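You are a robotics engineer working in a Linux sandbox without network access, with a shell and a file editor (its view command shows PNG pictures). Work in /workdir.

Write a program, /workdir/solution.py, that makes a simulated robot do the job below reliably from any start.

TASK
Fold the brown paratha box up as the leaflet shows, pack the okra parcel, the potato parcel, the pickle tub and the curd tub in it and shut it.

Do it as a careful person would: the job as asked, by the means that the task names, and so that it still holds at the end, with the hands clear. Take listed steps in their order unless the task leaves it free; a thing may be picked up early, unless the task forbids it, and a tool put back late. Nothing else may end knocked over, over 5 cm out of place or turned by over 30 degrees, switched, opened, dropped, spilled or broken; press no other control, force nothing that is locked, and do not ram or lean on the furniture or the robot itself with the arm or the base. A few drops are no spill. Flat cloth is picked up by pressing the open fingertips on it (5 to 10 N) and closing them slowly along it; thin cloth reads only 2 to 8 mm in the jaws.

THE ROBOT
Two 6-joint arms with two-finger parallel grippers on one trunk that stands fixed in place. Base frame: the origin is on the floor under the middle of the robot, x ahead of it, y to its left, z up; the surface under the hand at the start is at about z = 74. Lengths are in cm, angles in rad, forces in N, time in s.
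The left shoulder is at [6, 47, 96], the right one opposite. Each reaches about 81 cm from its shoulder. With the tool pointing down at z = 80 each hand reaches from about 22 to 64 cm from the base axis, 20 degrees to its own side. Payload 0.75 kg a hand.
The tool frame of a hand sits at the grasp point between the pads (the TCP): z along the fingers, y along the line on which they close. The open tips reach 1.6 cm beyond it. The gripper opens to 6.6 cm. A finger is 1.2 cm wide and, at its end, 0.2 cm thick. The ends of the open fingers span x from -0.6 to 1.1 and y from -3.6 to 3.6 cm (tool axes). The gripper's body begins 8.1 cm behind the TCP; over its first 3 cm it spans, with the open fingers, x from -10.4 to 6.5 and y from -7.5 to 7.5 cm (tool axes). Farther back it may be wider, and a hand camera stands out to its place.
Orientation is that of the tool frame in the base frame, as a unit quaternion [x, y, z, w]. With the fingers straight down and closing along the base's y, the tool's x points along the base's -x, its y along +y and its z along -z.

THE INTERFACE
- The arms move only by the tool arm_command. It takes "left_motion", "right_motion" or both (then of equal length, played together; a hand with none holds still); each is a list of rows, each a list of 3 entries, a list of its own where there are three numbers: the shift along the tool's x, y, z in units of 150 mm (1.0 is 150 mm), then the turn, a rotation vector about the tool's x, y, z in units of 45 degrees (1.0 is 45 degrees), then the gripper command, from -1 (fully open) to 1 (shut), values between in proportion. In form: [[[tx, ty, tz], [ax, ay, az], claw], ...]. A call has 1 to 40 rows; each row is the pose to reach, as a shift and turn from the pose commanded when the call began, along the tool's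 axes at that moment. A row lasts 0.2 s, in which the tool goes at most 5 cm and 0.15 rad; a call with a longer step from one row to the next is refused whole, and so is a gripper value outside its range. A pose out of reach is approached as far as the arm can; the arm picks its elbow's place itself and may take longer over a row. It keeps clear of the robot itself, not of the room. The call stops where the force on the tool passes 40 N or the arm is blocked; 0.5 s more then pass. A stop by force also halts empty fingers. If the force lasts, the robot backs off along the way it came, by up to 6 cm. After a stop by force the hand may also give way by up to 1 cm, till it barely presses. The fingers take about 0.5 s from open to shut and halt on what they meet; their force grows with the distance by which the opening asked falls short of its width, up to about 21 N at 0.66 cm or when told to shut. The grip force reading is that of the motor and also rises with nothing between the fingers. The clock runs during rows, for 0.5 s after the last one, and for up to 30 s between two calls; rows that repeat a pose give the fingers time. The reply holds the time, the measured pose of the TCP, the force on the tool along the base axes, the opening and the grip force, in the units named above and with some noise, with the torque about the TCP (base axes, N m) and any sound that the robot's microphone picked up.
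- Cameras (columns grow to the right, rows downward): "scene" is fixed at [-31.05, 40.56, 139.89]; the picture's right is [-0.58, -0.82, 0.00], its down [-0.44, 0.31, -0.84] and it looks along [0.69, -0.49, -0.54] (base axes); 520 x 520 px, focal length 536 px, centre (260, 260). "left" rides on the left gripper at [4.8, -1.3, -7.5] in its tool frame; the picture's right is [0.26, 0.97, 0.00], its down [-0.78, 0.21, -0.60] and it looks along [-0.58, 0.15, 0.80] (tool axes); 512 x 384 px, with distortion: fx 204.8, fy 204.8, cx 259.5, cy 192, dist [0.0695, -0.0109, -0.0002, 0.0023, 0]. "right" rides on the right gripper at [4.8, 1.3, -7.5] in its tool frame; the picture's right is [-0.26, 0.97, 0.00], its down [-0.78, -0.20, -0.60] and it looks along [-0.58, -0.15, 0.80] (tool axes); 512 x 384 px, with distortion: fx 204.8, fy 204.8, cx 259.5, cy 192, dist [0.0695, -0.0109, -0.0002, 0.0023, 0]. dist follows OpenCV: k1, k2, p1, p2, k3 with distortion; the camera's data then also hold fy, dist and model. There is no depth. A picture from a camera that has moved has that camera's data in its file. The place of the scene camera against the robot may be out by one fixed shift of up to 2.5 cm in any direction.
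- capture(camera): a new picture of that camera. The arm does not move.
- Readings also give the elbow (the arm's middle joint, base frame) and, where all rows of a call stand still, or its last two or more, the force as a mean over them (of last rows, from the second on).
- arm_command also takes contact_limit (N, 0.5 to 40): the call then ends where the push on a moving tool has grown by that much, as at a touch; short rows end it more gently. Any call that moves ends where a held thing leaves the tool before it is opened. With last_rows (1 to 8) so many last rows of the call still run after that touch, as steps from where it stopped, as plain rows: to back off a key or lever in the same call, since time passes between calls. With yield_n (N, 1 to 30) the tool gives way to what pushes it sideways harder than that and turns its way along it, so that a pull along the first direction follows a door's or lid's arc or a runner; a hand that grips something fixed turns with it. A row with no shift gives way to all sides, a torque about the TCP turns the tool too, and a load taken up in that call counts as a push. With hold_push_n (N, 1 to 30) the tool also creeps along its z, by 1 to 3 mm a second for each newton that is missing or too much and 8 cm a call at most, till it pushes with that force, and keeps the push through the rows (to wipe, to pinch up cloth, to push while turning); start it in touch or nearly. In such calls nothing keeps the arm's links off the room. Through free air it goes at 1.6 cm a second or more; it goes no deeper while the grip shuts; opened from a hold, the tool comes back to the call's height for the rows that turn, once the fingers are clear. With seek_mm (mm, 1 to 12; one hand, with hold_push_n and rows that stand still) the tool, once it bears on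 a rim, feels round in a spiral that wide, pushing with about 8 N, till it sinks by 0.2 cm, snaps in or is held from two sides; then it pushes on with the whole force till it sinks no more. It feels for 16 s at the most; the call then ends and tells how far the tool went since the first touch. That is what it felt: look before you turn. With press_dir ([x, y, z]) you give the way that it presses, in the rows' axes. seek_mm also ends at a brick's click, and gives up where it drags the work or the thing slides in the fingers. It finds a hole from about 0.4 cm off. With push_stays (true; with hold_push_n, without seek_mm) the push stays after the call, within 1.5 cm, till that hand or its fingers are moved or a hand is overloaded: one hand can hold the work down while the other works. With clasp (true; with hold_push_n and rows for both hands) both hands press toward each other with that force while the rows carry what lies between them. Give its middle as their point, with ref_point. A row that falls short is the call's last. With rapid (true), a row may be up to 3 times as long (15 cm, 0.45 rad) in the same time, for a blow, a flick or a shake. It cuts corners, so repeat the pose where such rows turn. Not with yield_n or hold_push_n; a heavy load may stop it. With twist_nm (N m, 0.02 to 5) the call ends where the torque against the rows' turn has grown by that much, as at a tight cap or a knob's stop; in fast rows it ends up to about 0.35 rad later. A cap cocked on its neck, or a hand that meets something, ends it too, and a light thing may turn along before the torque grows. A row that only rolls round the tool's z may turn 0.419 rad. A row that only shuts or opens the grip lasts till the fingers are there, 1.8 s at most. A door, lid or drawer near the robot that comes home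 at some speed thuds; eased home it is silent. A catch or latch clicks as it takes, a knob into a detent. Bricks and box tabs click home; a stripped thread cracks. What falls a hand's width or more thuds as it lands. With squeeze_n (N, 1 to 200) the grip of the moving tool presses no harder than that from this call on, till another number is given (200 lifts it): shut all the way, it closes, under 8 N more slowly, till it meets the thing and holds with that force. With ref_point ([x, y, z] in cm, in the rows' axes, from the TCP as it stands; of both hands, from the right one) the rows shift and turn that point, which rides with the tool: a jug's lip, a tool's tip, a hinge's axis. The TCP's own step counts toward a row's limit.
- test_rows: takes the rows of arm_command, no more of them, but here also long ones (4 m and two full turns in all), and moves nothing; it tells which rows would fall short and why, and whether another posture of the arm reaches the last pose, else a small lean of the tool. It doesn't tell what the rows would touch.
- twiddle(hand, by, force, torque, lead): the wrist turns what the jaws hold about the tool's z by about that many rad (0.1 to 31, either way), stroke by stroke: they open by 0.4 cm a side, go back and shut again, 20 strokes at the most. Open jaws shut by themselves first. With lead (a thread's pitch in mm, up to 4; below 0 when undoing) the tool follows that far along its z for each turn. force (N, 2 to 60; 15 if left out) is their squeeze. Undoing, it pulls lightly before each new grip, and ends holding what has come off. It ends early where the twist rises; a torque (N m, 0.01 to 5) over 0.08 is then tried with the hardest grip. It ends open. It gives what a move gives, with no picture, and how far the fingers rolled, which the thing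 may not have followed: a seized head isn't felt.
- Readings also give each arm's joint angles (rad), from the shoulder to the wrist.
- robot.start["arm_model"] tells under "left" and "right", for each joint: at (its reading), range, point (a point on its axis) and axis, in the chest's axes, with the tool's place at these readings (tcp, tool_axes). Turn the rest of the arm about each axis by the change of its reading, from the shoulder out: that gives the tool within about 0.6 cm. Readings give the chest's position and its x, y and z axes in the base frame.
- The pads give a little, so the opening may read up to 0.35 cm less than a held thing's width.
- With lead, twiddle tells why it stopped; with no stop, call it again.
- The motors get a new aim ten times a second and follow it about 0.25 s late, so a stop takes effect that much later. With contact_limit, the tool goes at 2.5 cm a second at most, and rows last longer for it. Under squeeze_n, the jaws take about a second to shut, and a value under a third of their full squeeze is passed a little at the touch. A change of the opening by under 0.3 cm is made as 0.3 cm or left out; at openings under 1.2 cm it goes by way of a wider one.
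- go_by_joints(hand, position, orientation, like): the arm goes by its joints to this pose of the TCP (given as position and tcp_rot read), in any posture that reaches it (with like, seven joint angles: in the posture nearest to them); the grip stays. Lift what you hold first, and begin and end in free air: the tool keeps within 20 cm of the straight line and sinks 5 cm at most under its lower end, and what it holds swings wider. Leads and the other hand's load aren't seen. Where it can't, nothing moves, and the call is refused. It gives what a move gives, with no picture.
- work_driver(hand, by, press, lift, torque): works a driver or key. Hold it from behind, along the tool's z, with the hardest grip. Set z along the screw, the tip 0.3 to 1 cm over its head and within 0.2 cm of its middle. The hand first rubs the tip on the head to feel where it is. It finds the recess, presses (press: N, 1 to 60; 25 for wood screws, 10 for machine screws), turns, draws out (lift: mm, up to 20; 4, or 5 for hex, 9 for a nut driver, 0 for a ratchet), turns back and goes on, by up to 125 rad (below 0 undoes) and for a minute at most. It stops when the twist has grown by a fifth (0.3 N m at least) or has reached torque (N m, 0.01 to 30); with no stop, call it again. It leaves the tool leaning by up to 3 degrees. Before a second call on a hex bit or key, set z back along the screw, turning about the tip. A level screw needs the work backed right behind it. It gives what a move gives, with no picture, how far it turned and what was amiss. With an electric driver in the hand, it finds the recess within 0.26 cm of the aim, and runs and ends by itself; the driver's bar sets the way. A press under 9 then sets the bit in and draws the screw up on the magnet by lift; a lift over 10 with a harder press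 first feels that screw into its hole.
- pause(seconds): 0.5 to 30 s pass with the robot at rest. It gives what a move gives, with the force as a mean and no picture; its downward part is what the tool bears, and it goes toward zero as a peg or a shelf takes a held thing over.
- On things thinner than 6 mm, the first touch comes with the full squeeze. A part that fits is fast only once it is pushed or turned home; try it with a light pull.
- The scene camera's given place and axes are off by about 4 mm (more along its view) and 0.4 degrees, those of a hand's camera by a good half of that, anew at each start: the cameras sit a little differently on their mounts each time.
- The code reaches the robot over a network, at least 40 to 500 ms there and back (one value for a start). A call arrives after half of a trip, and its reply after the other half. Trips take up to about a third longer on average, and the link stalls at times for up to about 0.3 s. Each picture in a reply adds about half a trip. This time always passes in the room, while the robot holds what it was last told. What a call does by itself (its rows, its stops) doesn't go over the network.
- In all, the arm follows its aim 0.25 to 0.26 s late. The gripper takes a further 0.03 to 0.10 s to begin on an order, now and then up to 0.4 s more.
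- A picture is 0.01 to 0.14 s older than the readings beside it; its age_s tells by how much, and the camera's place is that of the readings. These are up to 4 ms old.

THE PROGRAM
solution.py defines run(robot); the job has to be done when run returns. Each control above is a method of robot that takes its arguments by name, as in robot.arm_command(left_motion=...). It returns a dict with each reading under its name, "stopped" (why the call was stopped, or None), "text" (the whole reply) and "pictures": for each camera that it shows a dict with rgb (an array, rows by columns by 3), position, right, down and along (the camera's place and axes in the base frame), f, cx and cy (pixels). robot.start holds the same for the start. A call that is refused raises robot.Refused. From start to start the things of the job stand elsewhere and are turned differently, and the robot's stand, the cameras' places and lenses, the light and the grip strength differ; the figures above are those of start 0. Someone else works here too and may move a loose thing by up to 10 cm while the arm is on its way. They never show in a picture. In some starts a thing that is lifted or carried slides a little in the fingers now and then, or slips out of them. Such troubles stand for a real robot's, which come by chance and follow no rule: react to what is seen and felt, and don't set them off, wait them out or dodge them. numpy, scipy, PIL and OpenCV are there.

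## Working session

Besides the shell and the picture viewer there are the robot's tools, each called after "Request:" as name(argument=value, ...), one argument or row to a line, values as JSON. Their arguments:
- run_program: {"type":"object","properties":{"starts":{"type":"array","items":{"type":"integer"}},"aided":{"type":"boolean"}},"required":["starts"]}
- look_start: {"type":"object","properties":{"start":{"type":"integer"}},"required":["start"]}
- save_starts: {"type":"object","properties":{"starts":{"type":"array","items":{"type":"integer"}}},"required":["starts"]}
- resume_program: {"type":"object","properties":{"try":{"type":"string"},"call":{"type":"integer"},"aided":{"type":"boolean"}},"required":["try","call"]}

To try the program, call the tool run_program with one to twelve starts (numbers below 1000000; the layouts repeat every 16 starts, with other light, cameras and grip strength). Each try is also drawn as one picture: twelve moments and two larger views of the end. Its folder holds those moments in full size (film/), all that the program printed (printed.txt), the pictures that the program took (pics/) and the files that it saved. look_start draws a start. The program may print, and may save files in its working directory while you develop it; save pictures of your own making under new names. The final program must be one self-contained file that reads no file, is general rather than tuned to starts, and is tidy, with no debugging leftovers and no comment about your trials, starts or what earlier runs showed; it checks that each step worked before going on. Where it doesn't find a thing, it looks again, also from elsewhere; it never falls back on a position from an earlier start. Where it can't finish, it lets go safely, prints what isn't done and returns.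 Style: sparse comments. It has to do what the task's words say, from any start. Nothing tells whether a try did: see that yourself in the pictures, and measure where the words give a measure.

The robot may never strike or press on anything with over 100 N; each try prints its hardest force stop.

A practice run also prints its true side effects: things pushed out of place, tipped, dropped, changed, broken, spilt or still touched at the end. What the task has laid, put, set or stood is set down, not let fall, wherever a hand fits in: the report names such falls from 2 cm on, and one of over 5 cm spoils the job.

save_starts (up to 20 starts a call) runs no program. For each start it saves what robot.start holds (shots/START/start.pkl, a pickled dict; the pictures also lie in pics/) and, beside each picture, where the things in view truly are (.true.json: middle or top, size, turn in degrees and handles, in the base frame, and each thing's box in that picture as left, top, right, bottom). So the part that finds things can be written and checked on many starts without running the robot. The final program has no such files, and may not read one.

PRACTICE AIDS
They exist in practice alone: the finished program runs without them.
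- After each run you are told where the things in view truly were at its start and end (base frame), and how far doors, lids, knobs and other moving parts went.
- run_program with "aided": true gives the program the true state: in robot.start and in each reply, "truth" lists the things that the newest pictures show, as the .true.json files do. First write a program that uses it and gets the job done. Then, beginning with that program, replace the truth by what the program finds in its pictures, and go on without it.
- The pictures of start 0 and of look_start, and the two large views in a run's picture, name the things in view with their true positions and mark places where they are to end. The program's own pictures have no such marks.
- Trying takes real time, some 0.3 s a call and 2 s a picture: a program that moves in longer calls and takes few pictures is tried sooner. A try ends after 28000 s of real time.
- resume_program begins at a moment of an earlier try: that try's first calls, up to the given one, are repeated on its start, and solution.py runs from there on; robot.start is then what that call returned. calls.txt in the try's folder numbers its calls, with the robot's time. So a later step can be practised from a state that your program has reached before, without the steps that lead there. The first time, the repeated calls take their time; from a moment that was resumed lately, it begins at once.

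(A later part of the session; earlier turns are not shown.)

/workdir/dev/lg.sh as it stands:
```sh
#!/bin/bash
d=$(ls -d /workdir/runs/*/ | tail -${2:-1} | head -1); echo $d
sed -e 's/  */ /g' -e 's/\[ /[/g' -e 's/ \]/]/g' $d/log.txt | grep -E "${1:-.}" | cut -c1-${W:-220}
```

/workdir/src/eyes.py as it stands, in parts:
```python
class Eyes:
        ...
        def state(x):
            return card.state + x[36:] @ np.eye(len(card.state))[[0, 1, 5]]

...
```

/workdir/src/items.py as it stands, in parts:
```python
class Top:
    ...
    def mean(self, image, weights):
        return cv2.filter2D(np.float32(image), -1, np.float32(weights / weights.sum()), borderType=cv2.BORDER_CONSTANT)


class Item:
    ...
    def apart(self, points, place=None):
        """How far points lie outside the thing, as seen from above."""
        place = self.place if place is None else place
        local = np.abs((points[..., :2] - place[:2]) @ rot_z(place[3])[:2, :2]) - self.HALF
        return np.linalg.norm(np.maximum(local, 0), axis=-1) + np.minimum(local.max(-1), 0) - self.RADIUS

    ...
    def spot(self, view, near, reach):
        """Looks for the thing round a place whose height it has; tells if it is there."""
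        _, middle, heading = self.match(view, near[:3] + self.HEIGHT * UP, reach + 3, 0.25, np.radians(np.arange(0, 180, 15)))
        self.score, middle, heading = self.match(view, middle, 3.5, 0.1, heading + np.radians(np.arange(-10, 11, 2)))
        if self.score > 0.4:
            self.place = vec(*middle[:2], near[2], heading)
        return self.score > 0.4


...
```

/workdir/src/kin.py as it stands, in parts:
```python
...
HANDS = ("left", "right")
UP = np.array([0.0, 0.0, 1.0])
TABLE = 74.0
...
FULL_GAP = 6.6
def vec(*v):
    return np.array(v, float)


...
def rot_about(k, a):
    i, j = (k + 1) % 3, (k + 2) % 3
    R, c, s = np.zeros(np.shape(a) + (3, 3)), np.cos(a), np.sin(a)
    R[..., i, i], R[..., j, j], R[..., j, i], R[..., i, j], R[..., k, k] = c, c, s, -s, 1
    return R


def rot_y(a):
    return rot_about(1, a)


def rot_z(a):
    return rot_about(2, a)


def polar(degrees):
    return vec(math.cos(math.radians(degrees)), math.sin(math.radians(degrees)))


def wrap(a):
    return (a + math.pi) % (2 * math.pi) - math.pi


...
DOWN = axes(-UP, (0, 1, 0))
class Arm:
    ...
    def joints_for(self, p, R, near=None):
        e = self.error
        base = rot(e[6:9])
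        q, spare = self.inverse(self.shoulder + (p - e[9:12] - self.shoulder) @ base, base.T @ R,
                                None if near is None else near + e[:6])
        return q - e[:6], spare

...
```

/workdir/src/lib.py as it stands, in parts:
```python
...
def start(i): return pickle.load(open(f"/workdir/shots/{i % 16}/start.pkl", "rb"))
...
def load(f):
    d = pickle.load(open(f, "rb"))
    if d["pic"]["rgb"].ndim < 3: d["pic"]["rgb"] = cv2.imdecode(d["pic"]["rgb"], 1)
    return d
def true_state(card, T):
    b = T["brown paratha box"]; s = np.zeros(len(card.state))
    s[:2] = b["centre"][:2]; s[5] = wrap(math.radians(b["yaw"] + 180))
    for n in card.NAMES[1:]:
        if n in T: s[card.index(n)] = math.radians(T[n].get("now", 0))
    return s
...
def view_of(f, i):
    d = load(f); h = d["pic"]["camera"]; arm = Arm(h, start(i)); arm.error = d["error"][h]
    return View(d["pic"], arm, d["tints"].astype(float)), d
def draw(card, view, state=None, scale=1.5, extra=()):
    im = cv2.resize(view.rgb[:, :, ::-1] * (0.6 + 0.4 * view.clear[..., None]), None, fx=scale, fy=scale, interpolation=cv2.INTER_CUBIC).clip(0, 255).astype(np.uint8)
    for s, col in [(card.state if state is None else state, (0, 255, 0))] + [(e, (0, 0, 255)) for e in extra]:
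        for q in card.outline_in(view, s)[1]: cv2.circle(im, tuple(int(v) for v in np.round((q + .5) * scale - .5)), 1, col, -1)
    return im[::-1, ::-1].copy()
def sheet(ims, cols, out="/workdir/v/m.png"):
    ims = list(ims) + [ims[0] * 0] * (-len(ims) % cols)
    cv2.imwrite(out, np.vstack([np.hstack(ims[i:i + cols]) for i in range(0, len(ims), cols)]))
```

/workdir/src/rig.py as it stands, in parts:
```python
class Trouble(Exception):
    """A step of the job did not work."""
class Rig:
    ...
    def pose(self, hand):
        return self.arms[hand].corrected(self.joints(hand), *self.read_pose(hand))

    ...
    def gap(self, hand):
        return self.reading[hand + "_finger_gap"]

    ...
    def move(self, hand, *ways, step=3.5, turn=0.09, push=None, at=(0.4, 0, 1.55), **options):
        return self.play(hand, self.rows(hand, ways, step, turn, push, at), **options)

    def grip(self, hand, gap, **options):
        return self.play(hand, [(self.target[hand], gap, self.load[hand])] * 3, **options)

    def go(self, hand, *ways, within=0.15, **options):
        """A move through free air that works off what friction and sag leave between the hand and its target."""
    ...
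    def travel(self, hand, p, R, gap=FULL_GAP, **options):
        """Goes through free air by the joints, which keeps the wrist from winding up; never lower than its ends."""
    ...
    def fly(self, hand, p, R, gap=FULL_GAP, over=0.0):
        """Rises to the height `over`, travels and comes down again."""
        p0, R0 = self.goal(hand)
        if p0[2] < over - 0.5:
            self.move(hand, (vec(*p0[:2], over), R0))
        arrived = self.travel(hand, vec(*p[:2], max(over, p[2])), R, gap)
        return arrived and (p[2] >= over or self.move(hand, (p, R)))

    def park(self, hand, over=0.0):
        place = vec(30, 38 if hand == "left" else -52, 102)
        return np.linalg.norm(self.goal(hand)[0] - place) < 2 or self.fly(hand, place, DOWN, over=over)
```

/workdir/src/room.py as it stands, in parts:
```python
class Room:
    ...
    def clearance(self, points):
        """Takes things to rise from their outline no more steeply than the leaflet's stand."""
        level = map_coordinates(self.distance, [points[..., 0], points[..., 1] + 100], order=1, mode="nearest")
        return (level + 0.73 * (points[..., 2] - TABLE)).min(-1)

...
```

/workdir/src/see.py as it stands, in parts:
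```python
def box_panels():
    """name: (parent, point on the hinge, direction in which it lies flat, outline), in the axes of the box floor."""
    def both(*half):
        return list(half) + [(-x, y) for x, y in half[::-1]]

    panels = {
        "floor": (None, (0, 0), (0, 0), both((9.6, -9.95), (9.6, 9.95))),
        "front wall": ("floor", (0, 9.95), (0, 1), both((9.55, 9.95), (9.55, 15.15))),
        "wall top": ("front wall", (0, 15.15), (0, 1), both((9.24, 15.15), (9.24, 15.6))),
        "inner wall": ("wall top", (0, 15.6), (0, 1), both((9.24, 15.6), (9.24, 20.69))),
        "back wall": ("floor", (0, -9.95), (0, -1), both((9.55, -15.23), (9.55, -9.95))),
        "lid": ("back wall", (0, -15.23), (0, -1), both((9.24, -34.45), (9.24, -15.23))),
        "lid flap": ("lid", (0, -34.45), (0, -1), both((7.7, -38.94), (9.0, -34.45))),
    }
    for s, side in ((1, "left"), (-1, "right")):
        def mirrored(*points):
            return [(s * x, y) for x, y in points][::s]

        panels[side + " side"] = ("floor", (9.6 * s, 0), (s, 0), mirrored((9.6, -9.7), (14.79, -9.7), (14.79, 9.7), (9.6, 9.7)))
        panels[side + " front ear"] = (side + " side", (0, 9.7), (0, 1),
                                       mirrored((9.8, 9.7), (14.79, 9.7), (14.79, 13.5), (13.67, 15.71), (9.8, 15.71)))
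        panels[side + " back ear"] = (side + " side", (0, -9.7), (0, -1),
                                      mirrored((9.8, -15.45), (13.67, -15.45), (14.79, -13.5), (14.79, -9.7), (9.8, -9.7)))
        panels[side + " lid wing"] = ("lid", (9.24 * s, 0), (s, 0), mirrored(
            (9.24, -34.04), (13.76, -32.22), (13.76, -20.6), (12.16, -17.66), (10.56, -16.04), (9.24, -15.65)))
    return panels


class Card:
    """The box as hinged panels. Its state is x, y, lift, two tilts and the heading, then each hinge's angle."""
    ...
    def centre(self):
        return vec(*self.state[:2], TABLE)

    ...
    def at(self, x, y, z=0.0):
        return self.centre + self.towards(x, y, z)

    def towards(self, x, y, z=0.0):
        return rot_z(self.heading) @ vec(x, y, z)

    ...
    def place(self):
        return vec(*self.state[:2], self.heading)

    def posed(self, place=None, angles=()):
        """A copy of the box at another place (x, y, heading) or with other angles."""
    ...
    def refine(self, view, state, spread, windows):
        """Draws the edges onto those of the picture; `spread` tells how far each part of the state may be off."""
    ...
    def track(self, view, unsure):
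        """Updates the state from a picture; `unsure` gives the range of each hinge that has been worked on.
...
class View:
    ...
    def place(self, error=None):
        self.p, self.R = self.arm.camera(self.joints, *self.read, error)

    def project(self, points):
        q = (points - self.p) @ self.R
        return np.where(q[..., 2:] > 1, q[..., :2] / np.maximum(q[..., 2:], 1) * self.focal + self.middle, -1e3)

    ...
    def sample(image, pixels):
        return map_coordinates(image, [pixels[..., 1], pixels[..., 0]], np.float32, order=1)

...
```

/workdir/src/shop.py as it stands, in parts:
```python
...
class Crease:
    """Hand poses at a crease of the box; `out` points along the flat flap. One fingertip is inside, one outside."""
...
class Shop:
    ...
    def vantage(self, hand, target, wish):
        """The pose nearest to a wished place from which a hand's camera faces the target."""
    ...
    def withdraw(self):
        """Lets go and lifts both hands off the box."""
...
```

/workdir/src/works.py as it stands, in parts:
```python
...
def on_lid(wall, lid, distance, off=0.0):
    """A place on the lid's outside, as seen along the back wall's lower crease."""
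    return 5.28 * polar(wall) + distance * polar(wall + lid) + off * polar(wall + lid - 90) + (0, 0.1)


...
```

```bash
cd /workdir/src; sed -i 's/self.score > 0.4/self.score > 0.55/g' items.py
cat > pack.py <<'EOF'


class Shut(Work):
    """Lifts the lid over from behind, then spans it with the open fingers, which bend its flap in behind the front wall."""

    title, tries = "shut the lid with its flaps inside", 3
    options = [(0,), (12,), (24,), (-12,)]
    shapes = [{}, {"back wall": 90, "lid": 20}]
    SWING = [(25, 10, 16), (45, 14, 14), (65, 16, 11), (80, 18, 9), (90, 20, 8), (90, 35, 9), (90, 50, 12), (90, 62, 14.5)]

    @staticmethod
    def hinge(card, skew):
        return Crease(card, (0, -9.95), (0, -1), 1, skew)

    @staticmethod
    def spanning(k, lid, lean, gap, off=0.15):
        return k.pose(1, *on_lid(90, lid, 14.52, off), lean, gap)

    def tucking(self, k, lid, flap):
        along, down = vec(4.8, 0.2) + 3.2 * polar(flap)
        return self.spanning(k, lid, math.degrees(math.atan2(down, along)) + lid - 90, math.hypot(along, down))

    def lifting(self, k, wall, lid):
        """The way of the shut fingers down behind the lid, in under it and up with it."""
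        swing = [station for station in self.SWING if sum(station[:2]) > min(wall + lid + 5, 135)]
        under = on_lid(wall, lid, swing[0][2], 3)
        if wall + lid < 30:
            under = vec(21, np.clip(on_lid(wall, lid, 19.22)[1] - 1.2, 0.5, 1.5))
        entry = [k.pose(0, *place, -50, 0) for place in ((29.5, 16), (29, max(3, under[1])), under)]
        return entry, [k.pose(1, *on_lid(w, l, d, 0.15), -50 + 0.6 * max(0, w + l - 125), 0) for w, l, d in swing]

    def poses(self, card, skew):
        k, slid = self.hinge(card, skew), self.hinge(card.posed(card.place + card.towards(0, 3)), skew)
        entry, swing = self.lifting(k, 18, 0)
        look = Crease(card, (-5, -4), (0, -1), 1).pose(0, 0, 18, 0, 0)
        ways = [look] + entry + swing[::2] + [self.spanning(slid, 62, -34, FULL_GAP), self.tucking(slid, 81, 100), self.spanning(slid, 90, 0, 3)]
        return [("right", p, R) for p, R, _ in ways]

    def observe(self, lid, low=45):
        self.card["back wall"], self.card["lid"] = 90, lid
        self.shop.unsure = {"back wall": (low, 96), "lid": (15, 99), "lid flap": (45, 99)}
        return self.shop.track("left") > 0.5

    def done(self):
        return self.card["back wall"] + self.card["lid"] > 173

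    def do(self, skew):
        rig, card, shop = self.rig, self.card, self.shop
        k = self.hinge(card, skew)
        entry, swing = self.lifting(k, card["back wall"], card["lid"])
        shop.fly("right", *entry[0])
        shop.fly("left", *shop.vantage("left", card.at(0, 3, 3), card.at(-9, 26, 22)))
        self.go(*entry[1:], squeeze_n=200, within=0.3)
        card["back wall"], card["lid"] = 90, 52
        self.move(*swing, step=1.5)
        self.move(*(self.spanning(k, 62, -34, gap) for gap in (0, 3, FULL_GAP)))
        card.state[:2] += card.towards(0, 2)[:2]
        if not self.observe(52, 84):
            raise Balked
        k = self.hinge(card, skew)
        self.go(*(self.spanning(k, lid, lean, FULL_GAP) for lid, lean in ((62, -34), (66, -10), (70, 5))), step=0.8)
        for stations in (((70, 75), (70, 90), (70, 105), (70, 113)), ((75, 113), (80, 113)), ((81, 100),)):
            self.move(*(self.tucking(k, *station) for station in stations), step=0.3)
        self.move(*(self.spanning(k, *station) for station in ((82, 12, 5.6), (82, -8, 5.6), (85, -5, 3), (90, 0, 3))), step=0.6)
        self.move(*[self.spanning(k, 90, 0, 3)] * 2, push=-8 * UP)
        card["lid flap"] = 86
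        self.move(self.spanning(k, 90, 0, 3, 2), step=1)
        self.move(self.spanning(k, 90, 0, 3, 14))

    def check(self, option):
        return self.observe(90) and self.done()


class Pack(Shut):
    """Carries the things into the box; what one hand cannot bring there is first set down between the hands."""

    title, shapes = "pack the box", [{}, {"back wall": 90}]
    GRASPS = list(itertools.product((0, 12, 24, -12), (0, 10, -10, 20, -20)))
    SPOTS = np.mgrid[24:53:2.0, -22:23:2.0].reshape(2, -1).T
    SEARCH = [(45, 14), (42, -6), (42, 32), (58, 8), (36, -26), (30, 10)]

    def __init__(self, shop, items):
        super().__init__(shop)
        self.items, self.overview = items, None

    def liking(self, places):
        return np.minimum(-31 - places[:, 1], 0) / 4

    def slot(self, item, card):
        x, y, heading = item.slot
        return vec(*card.at(x, y, 0.2), card.heading + math.radians(heading))

    def poses(self, card, skew):
        return super().poses(card, skew) + [("right", *self.hold(self.slot(item, card), skew, 0)) for item in self.items[:2]]

    def packed(self, item):
        if item.place is None:
            return False
        off = item.place - self.slot(item, self.card)
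        return np.abs(off[:2] @ rot_z(self.card.heading)[:2, :2]).max() < 1.1 and (isinstance(item, Tub) or abs(math.sin(off[3])) < 0.2)

    def check(self, option):
        return all(map(self.packed, self.items))

    @staticmethod
    def hold(places, skew, tilt):
        """The pose of a hand that holds a thing at this place, with the fingers leaning sideways and along their closing line."""
        R = rot_z(places[..., 3] - math.pi / 2) @ rot_about(0, math.radians(tilt)) @ DOWN @ rot_y(math.radians(skew))
        return places[..., :3] + 1.1 * UP - R @ vec(0.3, 0, 1.55), R

    def in_box(self, points):
        """How far points lie inside the walls of the box."""
        return 9.45 - np.abs((points[..., :2] - self.card.centre[:2]) @ rot_z(self.card.heading)[:2, :2]).max(-1)

    def free(self, item, points):
        """How far points are from the other things and the walls of the box."""
        others = [other.apart(points) for other in self.items if other is not item and other.place is not None]
        return np.minimum.reduce(others + [np.abs(self.in_box(points))])

    def ease(self, hand, item, places):
        """For each grasp and place: the merit of the best way round to hold the thing, and the place turned that way."""
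        arm = self.rig.arms[hand]
        turned = places[:, None] + item.TURNS[:, None] * (0, 0, 0, 1)
        tips = np.array([(x * (item.WIDTH / 2 + 0.7), y * 0.7, 0) for x in (1, -1) for y in (1, -1)])
        room = self.free(item, turned[..., None, :3] + tips @ rot_z(-turned[..., 3])).min(-1) + 0.5
        merit = []
        for skew, tilt in self.GRASPS:
            p, R = self.hold(turned, skew, tilt)
            slack = np.minimum.reduce([arm.slack(p, R), arm.slack(p + 7 * UP, R), room, np.ones_like(room)])
            spin = np.abs(arm.joints_for(p, R)[0][..., 5])
            merit.append(slack - 1 + 4 * np.minimum(slack - 0.2, 0) - 0.1 * spin - abs(skew) / 120 - abs(tilt) / 25)
        return np.max(merit, -1), turned[np.arange(len(places)), np.argmax(merit, -1)]

    def leg(self, hand, item, sources, targets):
        """The merits of carries from a place to places, or from places to a place, and a function that gives one of them."""
        (take, sources), (put, targets) = self.ease(hand, item, sources), self.ease(hand, item, targets)
        merit, grasp = (take + put).max(0), (take + put).argmax(0)
        return merit, lambda k: (hand, self.GRASPS[grasp[k]], sources[grasp[k], k % sources.shape[1]], targets[grasp[k], k % targets.shape[1]])

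    def spots(self, item):
        """Places on the bare table where a thing can be set down."""
        headings = np.radians(np.arange(0, 180, 30) if isinstance(item, Parcel) else [0])
        places = np.array([(x, y, TABLE, heading) for x, y in self.SPOTS for heading in headings])
        outline = np.mgrid[-1:2, -1:1.1:0.5, 0:1].reshape(3, -1).T * vec(*np.add(item.HALF, item.RADIUS) + (1.5, 0.7), 0)
        points = places[:, None, :3] + outline @ rot_z(-places[:, 3])
        room, view = self.shop.room, self.overview
        pixels = view.project(points)
        covered = (view.sample(view.clear, pixels) - view.sample(view.bare, pixels)).mean(1)
        slack = np.minimum.reduce([room.clearance(points), points[..., 0].min(1) - room.edge, self.free(item, points).min(1) - 1,
                                   -2 - self.in_box(points).max(1), 2 - 6 * covered])
        return places[slack > 0], np.minimum(slack[slack > 0], 1.5) / 2

    def route(self, item):
        """The next carry of a thing: hand, grasp, and where it is taken and set down."""
        here, slot = item.place[None], self.slot(item, self.card)[None]
        merit, carry = max((self.leg(hand, item, here, slot) for hand in HANDS), key=lambda leg: leg[0][0])
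        best, way = merit[0], carry(0)
        if best < -2:
            spots, liking = self.spots(item)
            for giver, taker in (HANDS, HANDS[::-1]) if len(spots) else ():
                merit, carry = self.leg(giver, item, here, spots)
                merit = merit + self.leg(taker, item, spots, slot)[0] + liking - 1
                if merit.max() > best:
                    best, way = merit.max(), carry(merit.argmax())
        if best < -12:
            raise Trouble("the hands do not reach the " + item.name)
        return way

    def foot(self, point):
        return TABLE + (0.2 if self.in_box(point) > 0 else 0.4 if self.shop.room.clearance(point[None] * (1, 1, 0) + TABLE * UP) < -1 else 0)

    def sight(self, item, view, near, reach):
        if not item.spot(view, vec(*near[:2], self.foot(near[:3])), reach):
            return False
        return item.spot(view, vec(*item.place[:2], self.foot(item.place[:3])), 0.5)

    def find(self, item):
        """Looks for a thing round where it was last seen, then all over the table."""
        shop = self.shop
        for x, y in ([] if item.place is None else [item.place[:2]]) + self.SEARCH + [self.card.centre[:2]]:
            hand, target = HANDS[int(y < -12)], vec(x, y, TABLE + 2)
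            self.rig.park(HANDS[hand == "left"], shop.over)
            shop.fly(hand, *shop.vantage(hand, target, target + (-10, 5 if hand == "left" else -5, 22)))
            self.overview = shop.eyes.view(hand)
            found = [other for other in self.items if (other is item or not self.packed(other)) and self.sight(other, self.overview, target, 27)]
            if item in found:
                return
        raise Trouble("the %s was not found" % item.name)

    def fetch(self, item):
        """Hovers over a thing till it is where the hand expects it, and carries it on."""
        rig, shop = self.rig, self.shop
        hand, grasp, source, target = self.route(item)
        p, R = self.hold(source, *grasp)
        rig.park(HANDS[hand == "left"], shop.over)
        shop.fly(hand, p + 8 * UP, R, 6.2)
        if not self.sight(item, shop.eyes.view(hand), source, 12):
            return self.find(item)
        turn = wrap(2 * (item.place[3] - source[3])) / 2 if isinstance(item, Parcel) else 0
        if np.linalg.norm(item.place[:2] - source[:2]) > 1.3 or abs(turn) > 0.15:
            return None
        p, R = self.hold(vec(*item.place[:3], source[3] + turn), *grasp)
        self.go((p + 3 * UP, R), hand=hand)
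        self.go((p, R), hand=hand, step=1.5, within=0.25)
        rig.grip(hand, 0, squeeze_n=5)
        rig.grip(hand, 0)
        self.carry(hand, item, (p, R), self.hold(target, *grasp))
        item.place = target
        if not self.sight(item, shop.eyes.view(hand), target, 6):
            self.find(item)

    def carry(self, hand, item, source, target):
        rig, (p, R), (p1, R1) = self.rig, source, target

        def held():
            if not item.WIDTH - 0.9 < rig.gap(hand) < item.WIDTH + 0.7:
                raise Balked

        height = 7.5 if self.in_box(np.linspace(p, p1, 12)).max() > -8 else 4.6
        held()
        self.move((p + height * UP, R), hand=hand, step=2, carrying=True)
        held()
        if not rig.travel(hand, p1 + height * UP, R1, 0, carrying=True):
            raise Balked
        item.place = vec(*p1[:2], *item.place[2:])
        self.go((p1 + 3.2 * UP, R1), hand=hand, step=2, carrying=True)
        held()
        self.move((p1 + 0.05 * UP, R1), hand=hand, step=0.8, carrying=True)
        rig.grip(hand, rig.gap(hand) + 1.0)
        self.move((p1 + 3 * UP, R1), (p1 + 8 * UP, R1, 6.2), hand=hand)

    def do(self, skew):
        for item in self.items:
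            for _ in range(9):
                if item.place is None:
                    self.find(item)
                if self.packed(item):
                    break
                try:
                    self.fetch(item)
                except Balked:
                    self.shop.withdraw()
                    self.find(item)
            else:
                raise Trouble("could not pack the " + item.name)
EOF
python3 - <<'EOF'
import pickle
d=pickle.load(open('/workdir/shots/0/start.pkl','rb'));print(d['arm_model']['left']['range'])
EOF
cd /workdir; W=200 dev/lg.sh '^T' 10 | tail -20;  W=200 dev/lg.sh '^T' 11 | tail -12
```

```text
[[-3.05433, 3.05433], [-1.81514, 1.22173], [0.0, 0.0], [0.03491, 3.10669], [-3.05433, 3.05433], [-1.8326, 2.19911], [-3.05433, 3.05433]]
/workdir/runs/062_start1/
T 770 [-9.5 12.95] [-9.5 12.95] L-34 g 0.0 w,l,f [91, 51, 65] wings,ears [88, 92, 90, 89] [-3 -1 1] [31.2, -25.1] 179.0 taken
T 772 [-17.75 16.63] [-12.37 12.99] L-34 g 6.5 w,l,f [91, 58, 65] wings,ears [88, 92, 90, 89] [0 0 -4] [31.2, -25.1] 179.0 
T 780 [-20.12 9.74] [-13.65 10.33] L5 g 6.5 w,l,f [91, 70, 68] wings,ears [88, 92, 90, 89] [0 0 -1] [31.2, -25.1] 179.0 
T 782 [-19.93 9.29] [-13.54 10.47] L11 g 6.5 w,l,f [88, 71, 74] wings,ears [88, 92, 90, 89] [-2 -3 0] [31.2, -25.1] 179.0 
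T 784 [-19.23 8.9] [-13.66 10.45] L16 g 5.79 w,l,f [86, 74, 84] wings,ears [88, 92, 90, 89] [-3 -3 0] [31.2, -25.1] 179.0 
T 786 [-18.54 8.75] [-13.72 10.46] L20 g 5.12 w,l,f [86, 74, 97] wings,ears [88, 92, 90, 89] [-2 -3 2] [31.2, -25.1] 179.0 
T 788 [-18.12 8.77] [-13.71 10.5] L21 g 4.74 w,l,f [86, 74, 106] wings,ears [88, 92, 90, 89] [-1 -2 1] [31.2, -25.1] 179.0 
T 790 [-18.3 7.17] [-14.06 9.29] L27 g 4.74 w,l,f [87, 79, 107] wings,ears [88, 91, 90, 89] [-2 -3 2] [31.2, -25.2] 179.0 
T 792 [-18.39 5.56] [-14.36 8.05] L32 g 4.74 w,l,f [87, 83, 108] wings,ears [88, 91, 90, 89] [-2 -3 1] [31.2, -25.2] 179.0 
T 794 [-18.95 5.06] [-14.35 7.66] L29 g 5.28 w,l,f [87, 84, 97] wings,ears [88, 91, 90, 89] [2 4 3] [31.2, -25.2] 179.0 
T 796 [-19.72 8.01] [-14.18 7.24] L-8 g 5.6 w,l,f [87, 85, 92] wings,ears [88, 91, 90, 89] [3 4 -1] [31.2, -25.1] 179.0 
T 798 [-17.84 5.48] [-14.86 5.5] L0 g 2.98 w,l,f [88, 92, 88] wings,ears [88, 91, 90, 89] [-3 -4 1] [31.2, -25.1] 179.0 
T 800 [-17.76 4.98] [-14.78 5.03] L1 g 2.98 w,l,f [88, 93, 86] wings,ears [88, 91, 90, 89] [0 0 3] [31.2, -25.1] 179.0 
T 802 [-17.79 15.16] [-14.81 15.2] L1 g 2.98 w,l,f [88, 93, 86] wings,ears [88, 91, 90, 89] [1 1 -3] [31.2, -25.1] 179.0 
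T 804 [-17.79 15.16] [-14.81 15.2] L1 g 2.98 w,l,f [88, 93, 86] wings,ears [88, 91, 90, 89] [1 1 -3] [31.2, -25.1] 179.0 
T 774 [-20.21 9.67] [-13.71 10.57] L8 g 6.56 w,l,f [91, 76, 65] wings,ears [88, 92, 90, 90] [0 1 2] [31.2, -25.1] 179.0 
T 776 [-19.51 9.15] [-13.66 10.57] L14 g 6.02 w,l,f [91, 77, 65] wings,ears [88, 92, 90, 90] [-3 -3 0] [31.2, -25.1] 179.0 
T 778 [-18.71 8.93] [-13.66 10.6] L18 g 5.31 w,l,f [89, 78, 65] wings,ears [88, 92, 90, 90] [-2 -3 1] [31.2, -25.1] 179.0 
T 780 [-17.9 8.81] [-13.62 10.53] L22 g 4.61 w,l,f [89, 78, 65] wings,ears [88, 92, 90, 90] [-2 -4 1] [31.2, -25.1] 179.0 
T 782 [-18.03 7.25] [-13.91 9.33] L27 g 4.61 w,l,f [91, 83, 65] wings,ears [88, 92, 90, 90] [-3 -5 1] [31.2, -25.1] 179.0 
T 784 [-18.14 5.85] [-14.28 8.25] L32 g 4.54 w,l,f [91, 88, 30] wings,ears [88, 92, 90, 90] [-3 -5 5] [31.2, -25.1] 179.0 
T 786 [-18.61 5.57] [-14.06 8.14] L29 g 5.22 w,l,f [91, 89, 6] wings,ears [88, 92, 90, 90] [0 0 8] [31.3, -24.7] 179.0 
T 788 [-19.74 8.19] [-14.26 7.44] L-8 g 5.54 w,l,f [88, 82, 29] wings,ears [88, 92, 90, 90] [3 3 -2] [31.3, -24.5] 179.0 
T 790 [-17.87 5.7] [-14.86 5.69] L-0 g 3.01 w,l,f [91, 88, 19] wings,ears [88, 92, 90, 90] [-2 -5 5] [31.3, -24.5] 179.0 
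T 792 [-17.87 5.54] [-14.86 5.55] L0 g 3.01 w,l,f [91, 89, 7] wings,ears [88, 92, 90, 90] [-2 -2 11] [31.3, -24.5] 179.0 
T 794 [-17.88 15.32] [-14.87 15.33] L0 g 3.01 w,l,f [85, 65, 28] wings,ears [88, 92, 90, 89] [1 0 -3] [31.3, -24.5] 179.0 
T 796 [-17.88 15.32] [-14.87 15.33] L0 g 3.01 w,l,f [85, 65, 28] wings,ears [88, 92, 90, 89] [1 0 -3] [31.3, -24.5] 179.0 
```

```bash
cd /workdir; W=150 dev/lg.sh '^(SEE|TAKE|BEND|CK|BALK)' 1 | sed -e 's/ share / /' | cut -c1-125
```

```text
/workdir/runs/064_start1/
SEE 40 calibrated [32.28 -30.] 6 err [-0.22 0.1] -0.0 
CK 1 call 40 t 74 real 120 next sides
SEE 43 r 1.00 [32.35 -30.13] 6 err [-0.15 -0.03] 0.1 
TAKE 51 left side rest 0 inside 1.1 depth 0.19 skew 20
BEND 57 to 60
SEE 62 r 1.00 [31.64 -30.32] 6 err [-0.16 -0.12] -0.1 ls=27/22
TAKE 67 left side rest 27 inside 2.1 depth 2.33 skew 20
BEND 75 to 111
SEE 80 r 0.88 [29.88 -30.81] 7 err [-0.02 -0.11] 0.4 ls=39/35
TAKE 86 left side rest 39 inside 2.7 depth 3.29 skew 20
BEND 96 to 156
SEE 101 r 0.95 [30.03 -30.54] 7 err [0.93 0.06] 0.2 ls=92/81
SEE 115 r 1.00 [39.71 -30.36] -5 err [-0.29 0.14] 0.1 ls=81/81
TAKE 124 right side rest 0 inside 0.9 depth 0.10 skew 0
BEND 130 to 57
SEE 135 r 0.96 [39.85 -30.7] -6 err [-0.45 -0.1] 0.1 rs=27/20
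TAKE 140 right side rest 27 inside 2.0 depth 2.29 skew 0
BEND 152 to 159
SEE 157 r 0.94 [41.05 -30.78] -6 err [-0.45 -0.08] -0.4 rs=35/29
TAKE 162 right side rest 35 inside 2.2 depth 2.88 skew 0
BEND 175 to 158
SEE 180 r 0.98 [40.84 -30.41] -5 err [-0.36 -0.01] -0.3 rs=85/88 rfe=3/-20 rbe=0/-21
CK 2 call 180 t 281 real 572 next ears
SEE 182 r 0.97 [40.9 -30.2] -5 err [-0.3 0.2] -0.1 rs=81/88 rfe=2/-20 rbe=0/-21
SEE 196 r 1.00 [38.14 -32.23] -21 err [-0.66 0.17] -0.8 rfe=75/76 rbe=0/-14
SEE 198 r 0.95 [38.32 -32.4] -20 err [-0.48 -0.] 0.1 rfe=74/76 rbe=4/-14
SEE 200 r 1.00 [38.61 -32.27] -20 err [-0.19 0.13] 0.2 rbe=4/-14
SEE 202 r 1.00 [38.56 -32.32] -20 err [-0.24 0.08] 0.4 rbe=4/-14
SEE 215 r 0.91 [38.62 -32.57] -21 err [-0.38 -0.17] 0.7 lbe=76/74 rbe=4/-15
SEE 217 r 0.98 [38.89 -32.32] -22 err [-0.11 0.08] -0.1 rbe=1/-15
SEE 232 r 0.96 [40.69 -34.55] -5 err [-0.01 0.35] -0.2 lfe=72/69 rbe=1/-15
SEE 234 r 0.93 [40.5 -34.75] -5 err [-0.2 0.15] -0.4 rbe=-0/-16
SEE 249 r 0.93 [37.64 -33.76] 7 err [-0.36 0.14] -0.2 rbe=79/77
SEE 251 r 0.99 [37.65 -33.8] 7 err [-0.35 0.1] -0.3 rbe=78/77
SEE 253 r 0.94 [37.63 -33.69] 7 err [-0.37 0.21] -0.2 
CK 3 call 253 t 416 real 881 next inner_wall
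SEE 255 r 0.97 [37.82 -33.62] 7 err [-0.18 0.28] 0.0 
TAKE 264 inner wall rest 0 inside 0.9 depth 0.15 skew 0
BEND 269 to 57
SEE 274 r 0.97 [38.06 -34.14] 8 err [-0.04 0.26] 0.6 iw=17/17
TAKE 280 inner wall rest 17 inside 1.6 depth 1.62 skew 0
BEND 286 to 80
SEE 291 r 0.99 [38.16 -35.28] 8 err [-0.04 0.32] 0.4 iw=33/32
TAKE 297 inner wall rest 33 inside 2.3 depth 2.95 skew 0
BEND 307 to 150
SEE 312 r 0.92 [38.39 -35.8] 8 err [-0.01 0.4] 0.3 iw=82/81
CK 4 call 312 t 498 real 1073 next front_wall
SEE 314 r 0.98 [38.4 -36.01] 8 err [-0. 0.19] 0.4 
TAKE 325 front wall rest 3 inside 0.7 depth 0.43 skew 0
BEND 330 to 57
BALK 331 [' File "solution.py", line 1012, in do', ' self.move(k.pose(-1, along, 0.3, lean, self.rig.gap(self.hand)), k.pose(
SEE 335 r 0.98 [38.55 -37.54] 9 err [0.05 0.26] -0.4 fw=15/20 iw=91/82
TAKE 340 front wall rest 15 inside 1.0 depth 1.50 skew 0
BEND 344 to 63
SEE 348 r 0.99 [38.54 -38.08] 9 err [-0.06 0.12] 0.3 fw=23/28 iw=90/82
TAKE 356 front wall rest 23 inside 1.3 depth 2.32 skew 0
BEND 360 to 71
SEE 365 r 0.98 [38.69 -39.59] 9 err [-0.01 0.11] 0.5 fw=38/43 iw=77/70
TAKE 369 front wall rest 38 inside 2.0 depth 3.51 skew 0
BEND 374 to 92
SEE 379 r 0.98 [38.71 -39.84] 10 err [-0.19 0.46] 0.6 fw=52/50 iw=68/67 lfe=68/76
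CK 5 call 379 t 588 real 1264 next roll
SEE 382 r 1.00 [38.78 -40.58] 10 err [-0.12 -0.28] 0.7 lfe=69/76
SEE 393 r 0.95 [32.96 -19.68] 3 err [-0.04 0.02] 0.2 fw=52/46 ls=81/80 lfe=69/78
SEE 399 l 0.93 [32.95 -19.23] 3 err [-0.15 0.37] 0.4 fw=44/46 wt=30/1 iw=42/67 lfe=69/78 rfe=82/76
BALK 421 [' File "solution.py", line 949, in carry_out', ' work.do(*option)', ' ~~~~~~~^^^^^^^^^', ' File "solution.py", line
SEE 428 r 0.99 [33.15 -19.78] 3 err [0.05 -0.08] -0.0 fw=44/50 wt=30/2 iw=43/83 lfe=69/80
SEE 435 l 0.95 [33.02 -19.32] 3 err [-0.28 0.28] 0.2 fw=47/49 wt=28/2 iw=60/82 lfe=69/80
SEE 481 r 0.96 [34.25 -20.97] 6 err [-0.05 0.13] -0.4 fw=92/50 wt=26/29 iw=54/81 lfe=69/82
SEE 483 r 0.79 [33.92 -18.78] 6 err [-0.38 2.32] 0.1 fw=88/50 iw=54/81 lfe=70/82
SEE 496 r 0.93 [37.01 -20.66] -28 err [0.11 -0.06] -0.4 fw=89/49 iw=54/80 ls=86/82 lfe=70/81
SEE 498 r 0.87 [37.27 -21.82] -28 err [0.37 -1.22] 0.4 fw=87/49 iw=55/80 ls=95/82 lfe=72/81
SEE 508 r 0.93 [38.02 -18.61] -26 err [0.12 -0.01] -0.0 fw=87/54 iw=55/79 ls=86/82 lfe=72/82
SEE 513 l 0.94 [37.94 -18.36] -25 err [0.04 0.24] 1.0 fw=55/55 wt=39/28 iw=69/78 lfe=72/83
SEE 555 r 0.98 [37.86 -18.35] -26 err [-0.24 0.15] 0.1 fw=89/90 wt=90/87 iw=91/92 lfe=72/90 rfe=82/90
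CK 6 call 555 t 842 real 1837 next lid_flaps
SEE 557 r 1.00 [38.1 -18.64] -27 err [-0. -0.14] -0.7 lfe=72/90 rfe=82/90
TAKE 566 left lid wing rest 0 inside 1.3 depth -0.04 skew 20
BEND 571 to 60
SEE 576 r 1.00 [39.89 -19.] -28 err [0.09 -0.2] -1.0 lfe=72/90 llw=3/0 rfe=82/90
TAKE 586 left lid wing rest 0 inside 1.7 depth 0.07 skew 10
BEND 592 to 66
SEE 597 r 0.98 [40.25 -19.] -26 err [0.05 -0.2] -0.3 l=-5/0 lfe=74/90 llw=2/0 rfe=82/90
TAKE 605 left lid wing rest 0 inside 1.7 depth 0.12 skew 20
BEND 611 to 66
SEE 616 r 1.00 [40.24 -18.77] -26 err [-0.06 -0.07] -0.6 lfe=74/90 llw=24/25 rfe=82/90
TAKE 621 left lid wing rest 24 inside 2.4 depth 1.81 skew 20
BEND 632 to 144
SEE 637 r 1.00 [40.56 -19.13] -27 err [-0.14 -0.13] -0.3 lfe=74/90 llw=80/80 rfe=82/90
TAKE 643 left lid wing rest 80 inside 4.3 depth 4.46 skew 10
BEND 651 to 173
SEE 656 r 1.00 [40.87 -19.24] -28 err [-0.23 -0.24] 0.2 l=-6/0 lfe=76/90 llw=91/98 rfe=82/90
SEE 658 r 1.00 [40.69 -18.99] -27 err [-0.41 0.01] 1.2 lfe=76/90 rfe=82/90
TAKE 664 lid flap rest 5 inside 1.4 depth 0.44 skew 10
BEND 671 to 68
SEE 676 r 1.00 [40.25 -19.32] -26 err [-0.75 0.08] 1.3 lf=26/19 lfe=76/90 rfe=82/90
SEE 678 r 0.96 [40.98 -19.97] -25 err [-0.02 -0.57] 1.6 lf=26/19 ls=95/89 lfe=79/90 rfe=82/90
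SEE 693 r 1.00 [39.78 -19.59] -8 err [-0.42 0.01] -0.1 lf=26/19 ls=95/90 lfe=79/90 rfe=82/90
TAKE 700 lid flap rest 26 inside 2.4 depth 1.93 skew 0
BEND 708 to 110
SEE 713 r 1.00 [39.82 -18.23] -9 err [-0.48 -0.03] 0.4 lf=42/36 lfe=79/90 rfe=82/90
TAKE 721 lid flap rest 42 inside 3.1 depth 2.97 skew 0
BEND 728 to 120
SEE 733 r 0.87 [39.9 -18.92] -8 err [-0.7 -2.02] -0.0 lf=92/62 lfe=79/90 rfe=82/90
SEE 735 r 0.86 [40.19 -16.74] -8 err [-0.41 0.16] 0.1 lf=89/62 lfe=79/90 rfe=82/90
TAKE 745 right lid wing rest 0 inside 1.6 depth 0.02 skew 20
BEND 751 to 63
SEE 756 r 0.95 [39.83 -16.81] -8 err [-0.37 -0.01] 0.5 lf=70/61 lfe=79/90 rfe=82/90 rlw=28/27
TAKE 761 right lid wing rest 28 inside 2.2 depth 2.03 skew 10
BEND 774 to 175
SEE 779 r 1.00 [39.42 -16.23] -7 err [-0.38 0.17] -0.4 lfe=81/90 rfe=84/90 rlw=84/90
TAKE 784 right lid wing rest 84 inside 4.3 depth 4.51 skew 0
BEND 792 to 174
SEE 797 r 0.99 [39.07 -16.25] -7 err [-0.33 0.05] 0.1 lfe=82/90 rlw=84/99
TAKE 803 right lid wing rest 84 inside 4.1 depth 4.56 skew 10
BEND 811 to 174
SEE 816 r 1.00 [38.69 -16.] -7 err [-0.31 0.2] 0.0 fw=95/90 lfe=83/90 rlw=85/102
SEE 818 r 0.95 [39.52 -16.45] -6 err [0.52 -0.25] 0.6 ls=98/90 lfe=84/90 rs=84/89 rlw=85/102
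SEE 831 r 1.00 [39.89 -16.6] 4 err [-0.41 0.1] -0.1 fw=96/90 ls=94/91 lfe=84/90 llw=92/98 rlw=85/102
TAKE 836 right lid wing rest 85 inside 4.5 depth 4.59 skew 0
BEND 844 to 175
SEE 849 r 1.00 [39.28 -16.48] 4 err [-0.32 0.22] 0.0 fw=96/90 lf=66/61 rlw=85/103
TAKE 853 right lid wing rest 85 inside 4.4 depth 4.58 skew 0
BEND 861 to 172
SEE 866 r 1.00 [38.25 -16.43] 5 err [-0.35 0.17] -0.2 fw=96/90 lf=67/60 rlw=104/103
CK 7 call 866 t 1297 real 2825 next back_ears
SEE 868 r 0.99 [38.24 -16.44] 5 err [-0.36 0.16] 0.2 fw=96/90 wt=81/86 lf=68/60
SEE 876 r 0.99 [38.32 -16.35] 5 err [-0.28 0.25] 0.0 fw=96/90 l=6/0 lf=69/60 lbe=72/72 rbe=75/75
SEE 889 r 1.00 [38.36 -16.5] 5 err [-0.24 0.1] 0.1 fw=96/90 lf=70/60 lbe=91/89 rbe=91/90
CK 8 call 889 t 1340 real 2915 next back_wall
SEE 900 r 1.00 [38.36 -16.44] 5 err [-0.24 0.06] -0.0 fw=96/90 bw=-3/0 l=5/-0 lf=71/60
SEE 915 r 1.00 [38.35 -16.51] 5 err [-0.35 0.09] 0.1 fw=96/90 bw=18/18 l=-3/-2 lf=61/62
CK 9 call 915 t 1381 real 2994 next 
```

```bash
cd /workdir/src; cat > t9.py <<'EOF'
from lib import *
ims=[]
for n in sys.argv[1].split(','):
    v,d=view_of(f'/workdir/runs/064_start1/p{int(n):04d}.pkl',1); c=Card()
    s=true_state(c,d['truth']); s[:2]+=(-0.25,0.1); c.state=s
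    s2=c.refine(v,s,np.r_[3,3,0,0,0,.2,np.zeros(len(c.hinges))],(4,3,2))[0]
    print(n,(s2-s)[[0,1,5]]*(1,1,57), d['truth']['brown paratha box']['centre'], d['truth']['brown paratha box']['tilt'])
    im=draw(c,v,s2,scale=2.0)
    ims.append(im[int(sys.argv[2]) if len(sys.argv)>2 else 250:,200:840])
sheet(ims,2)
EOF
python3 t9.py 62,135,676,797
```

```text
62 [ 0.   -0.08 -0.16] [31.8, -30.2, 74.1] 0
135 [-0.03 -0.03  0.15] [40.3, -30.6, 74.1] 0
676 [ 0.02  0.11 -0.07] [41.0, -19.4, 74.1] 0
797 [-0.1  -0.19  0.17] [39.4, -16.3, 74.1] 0
```

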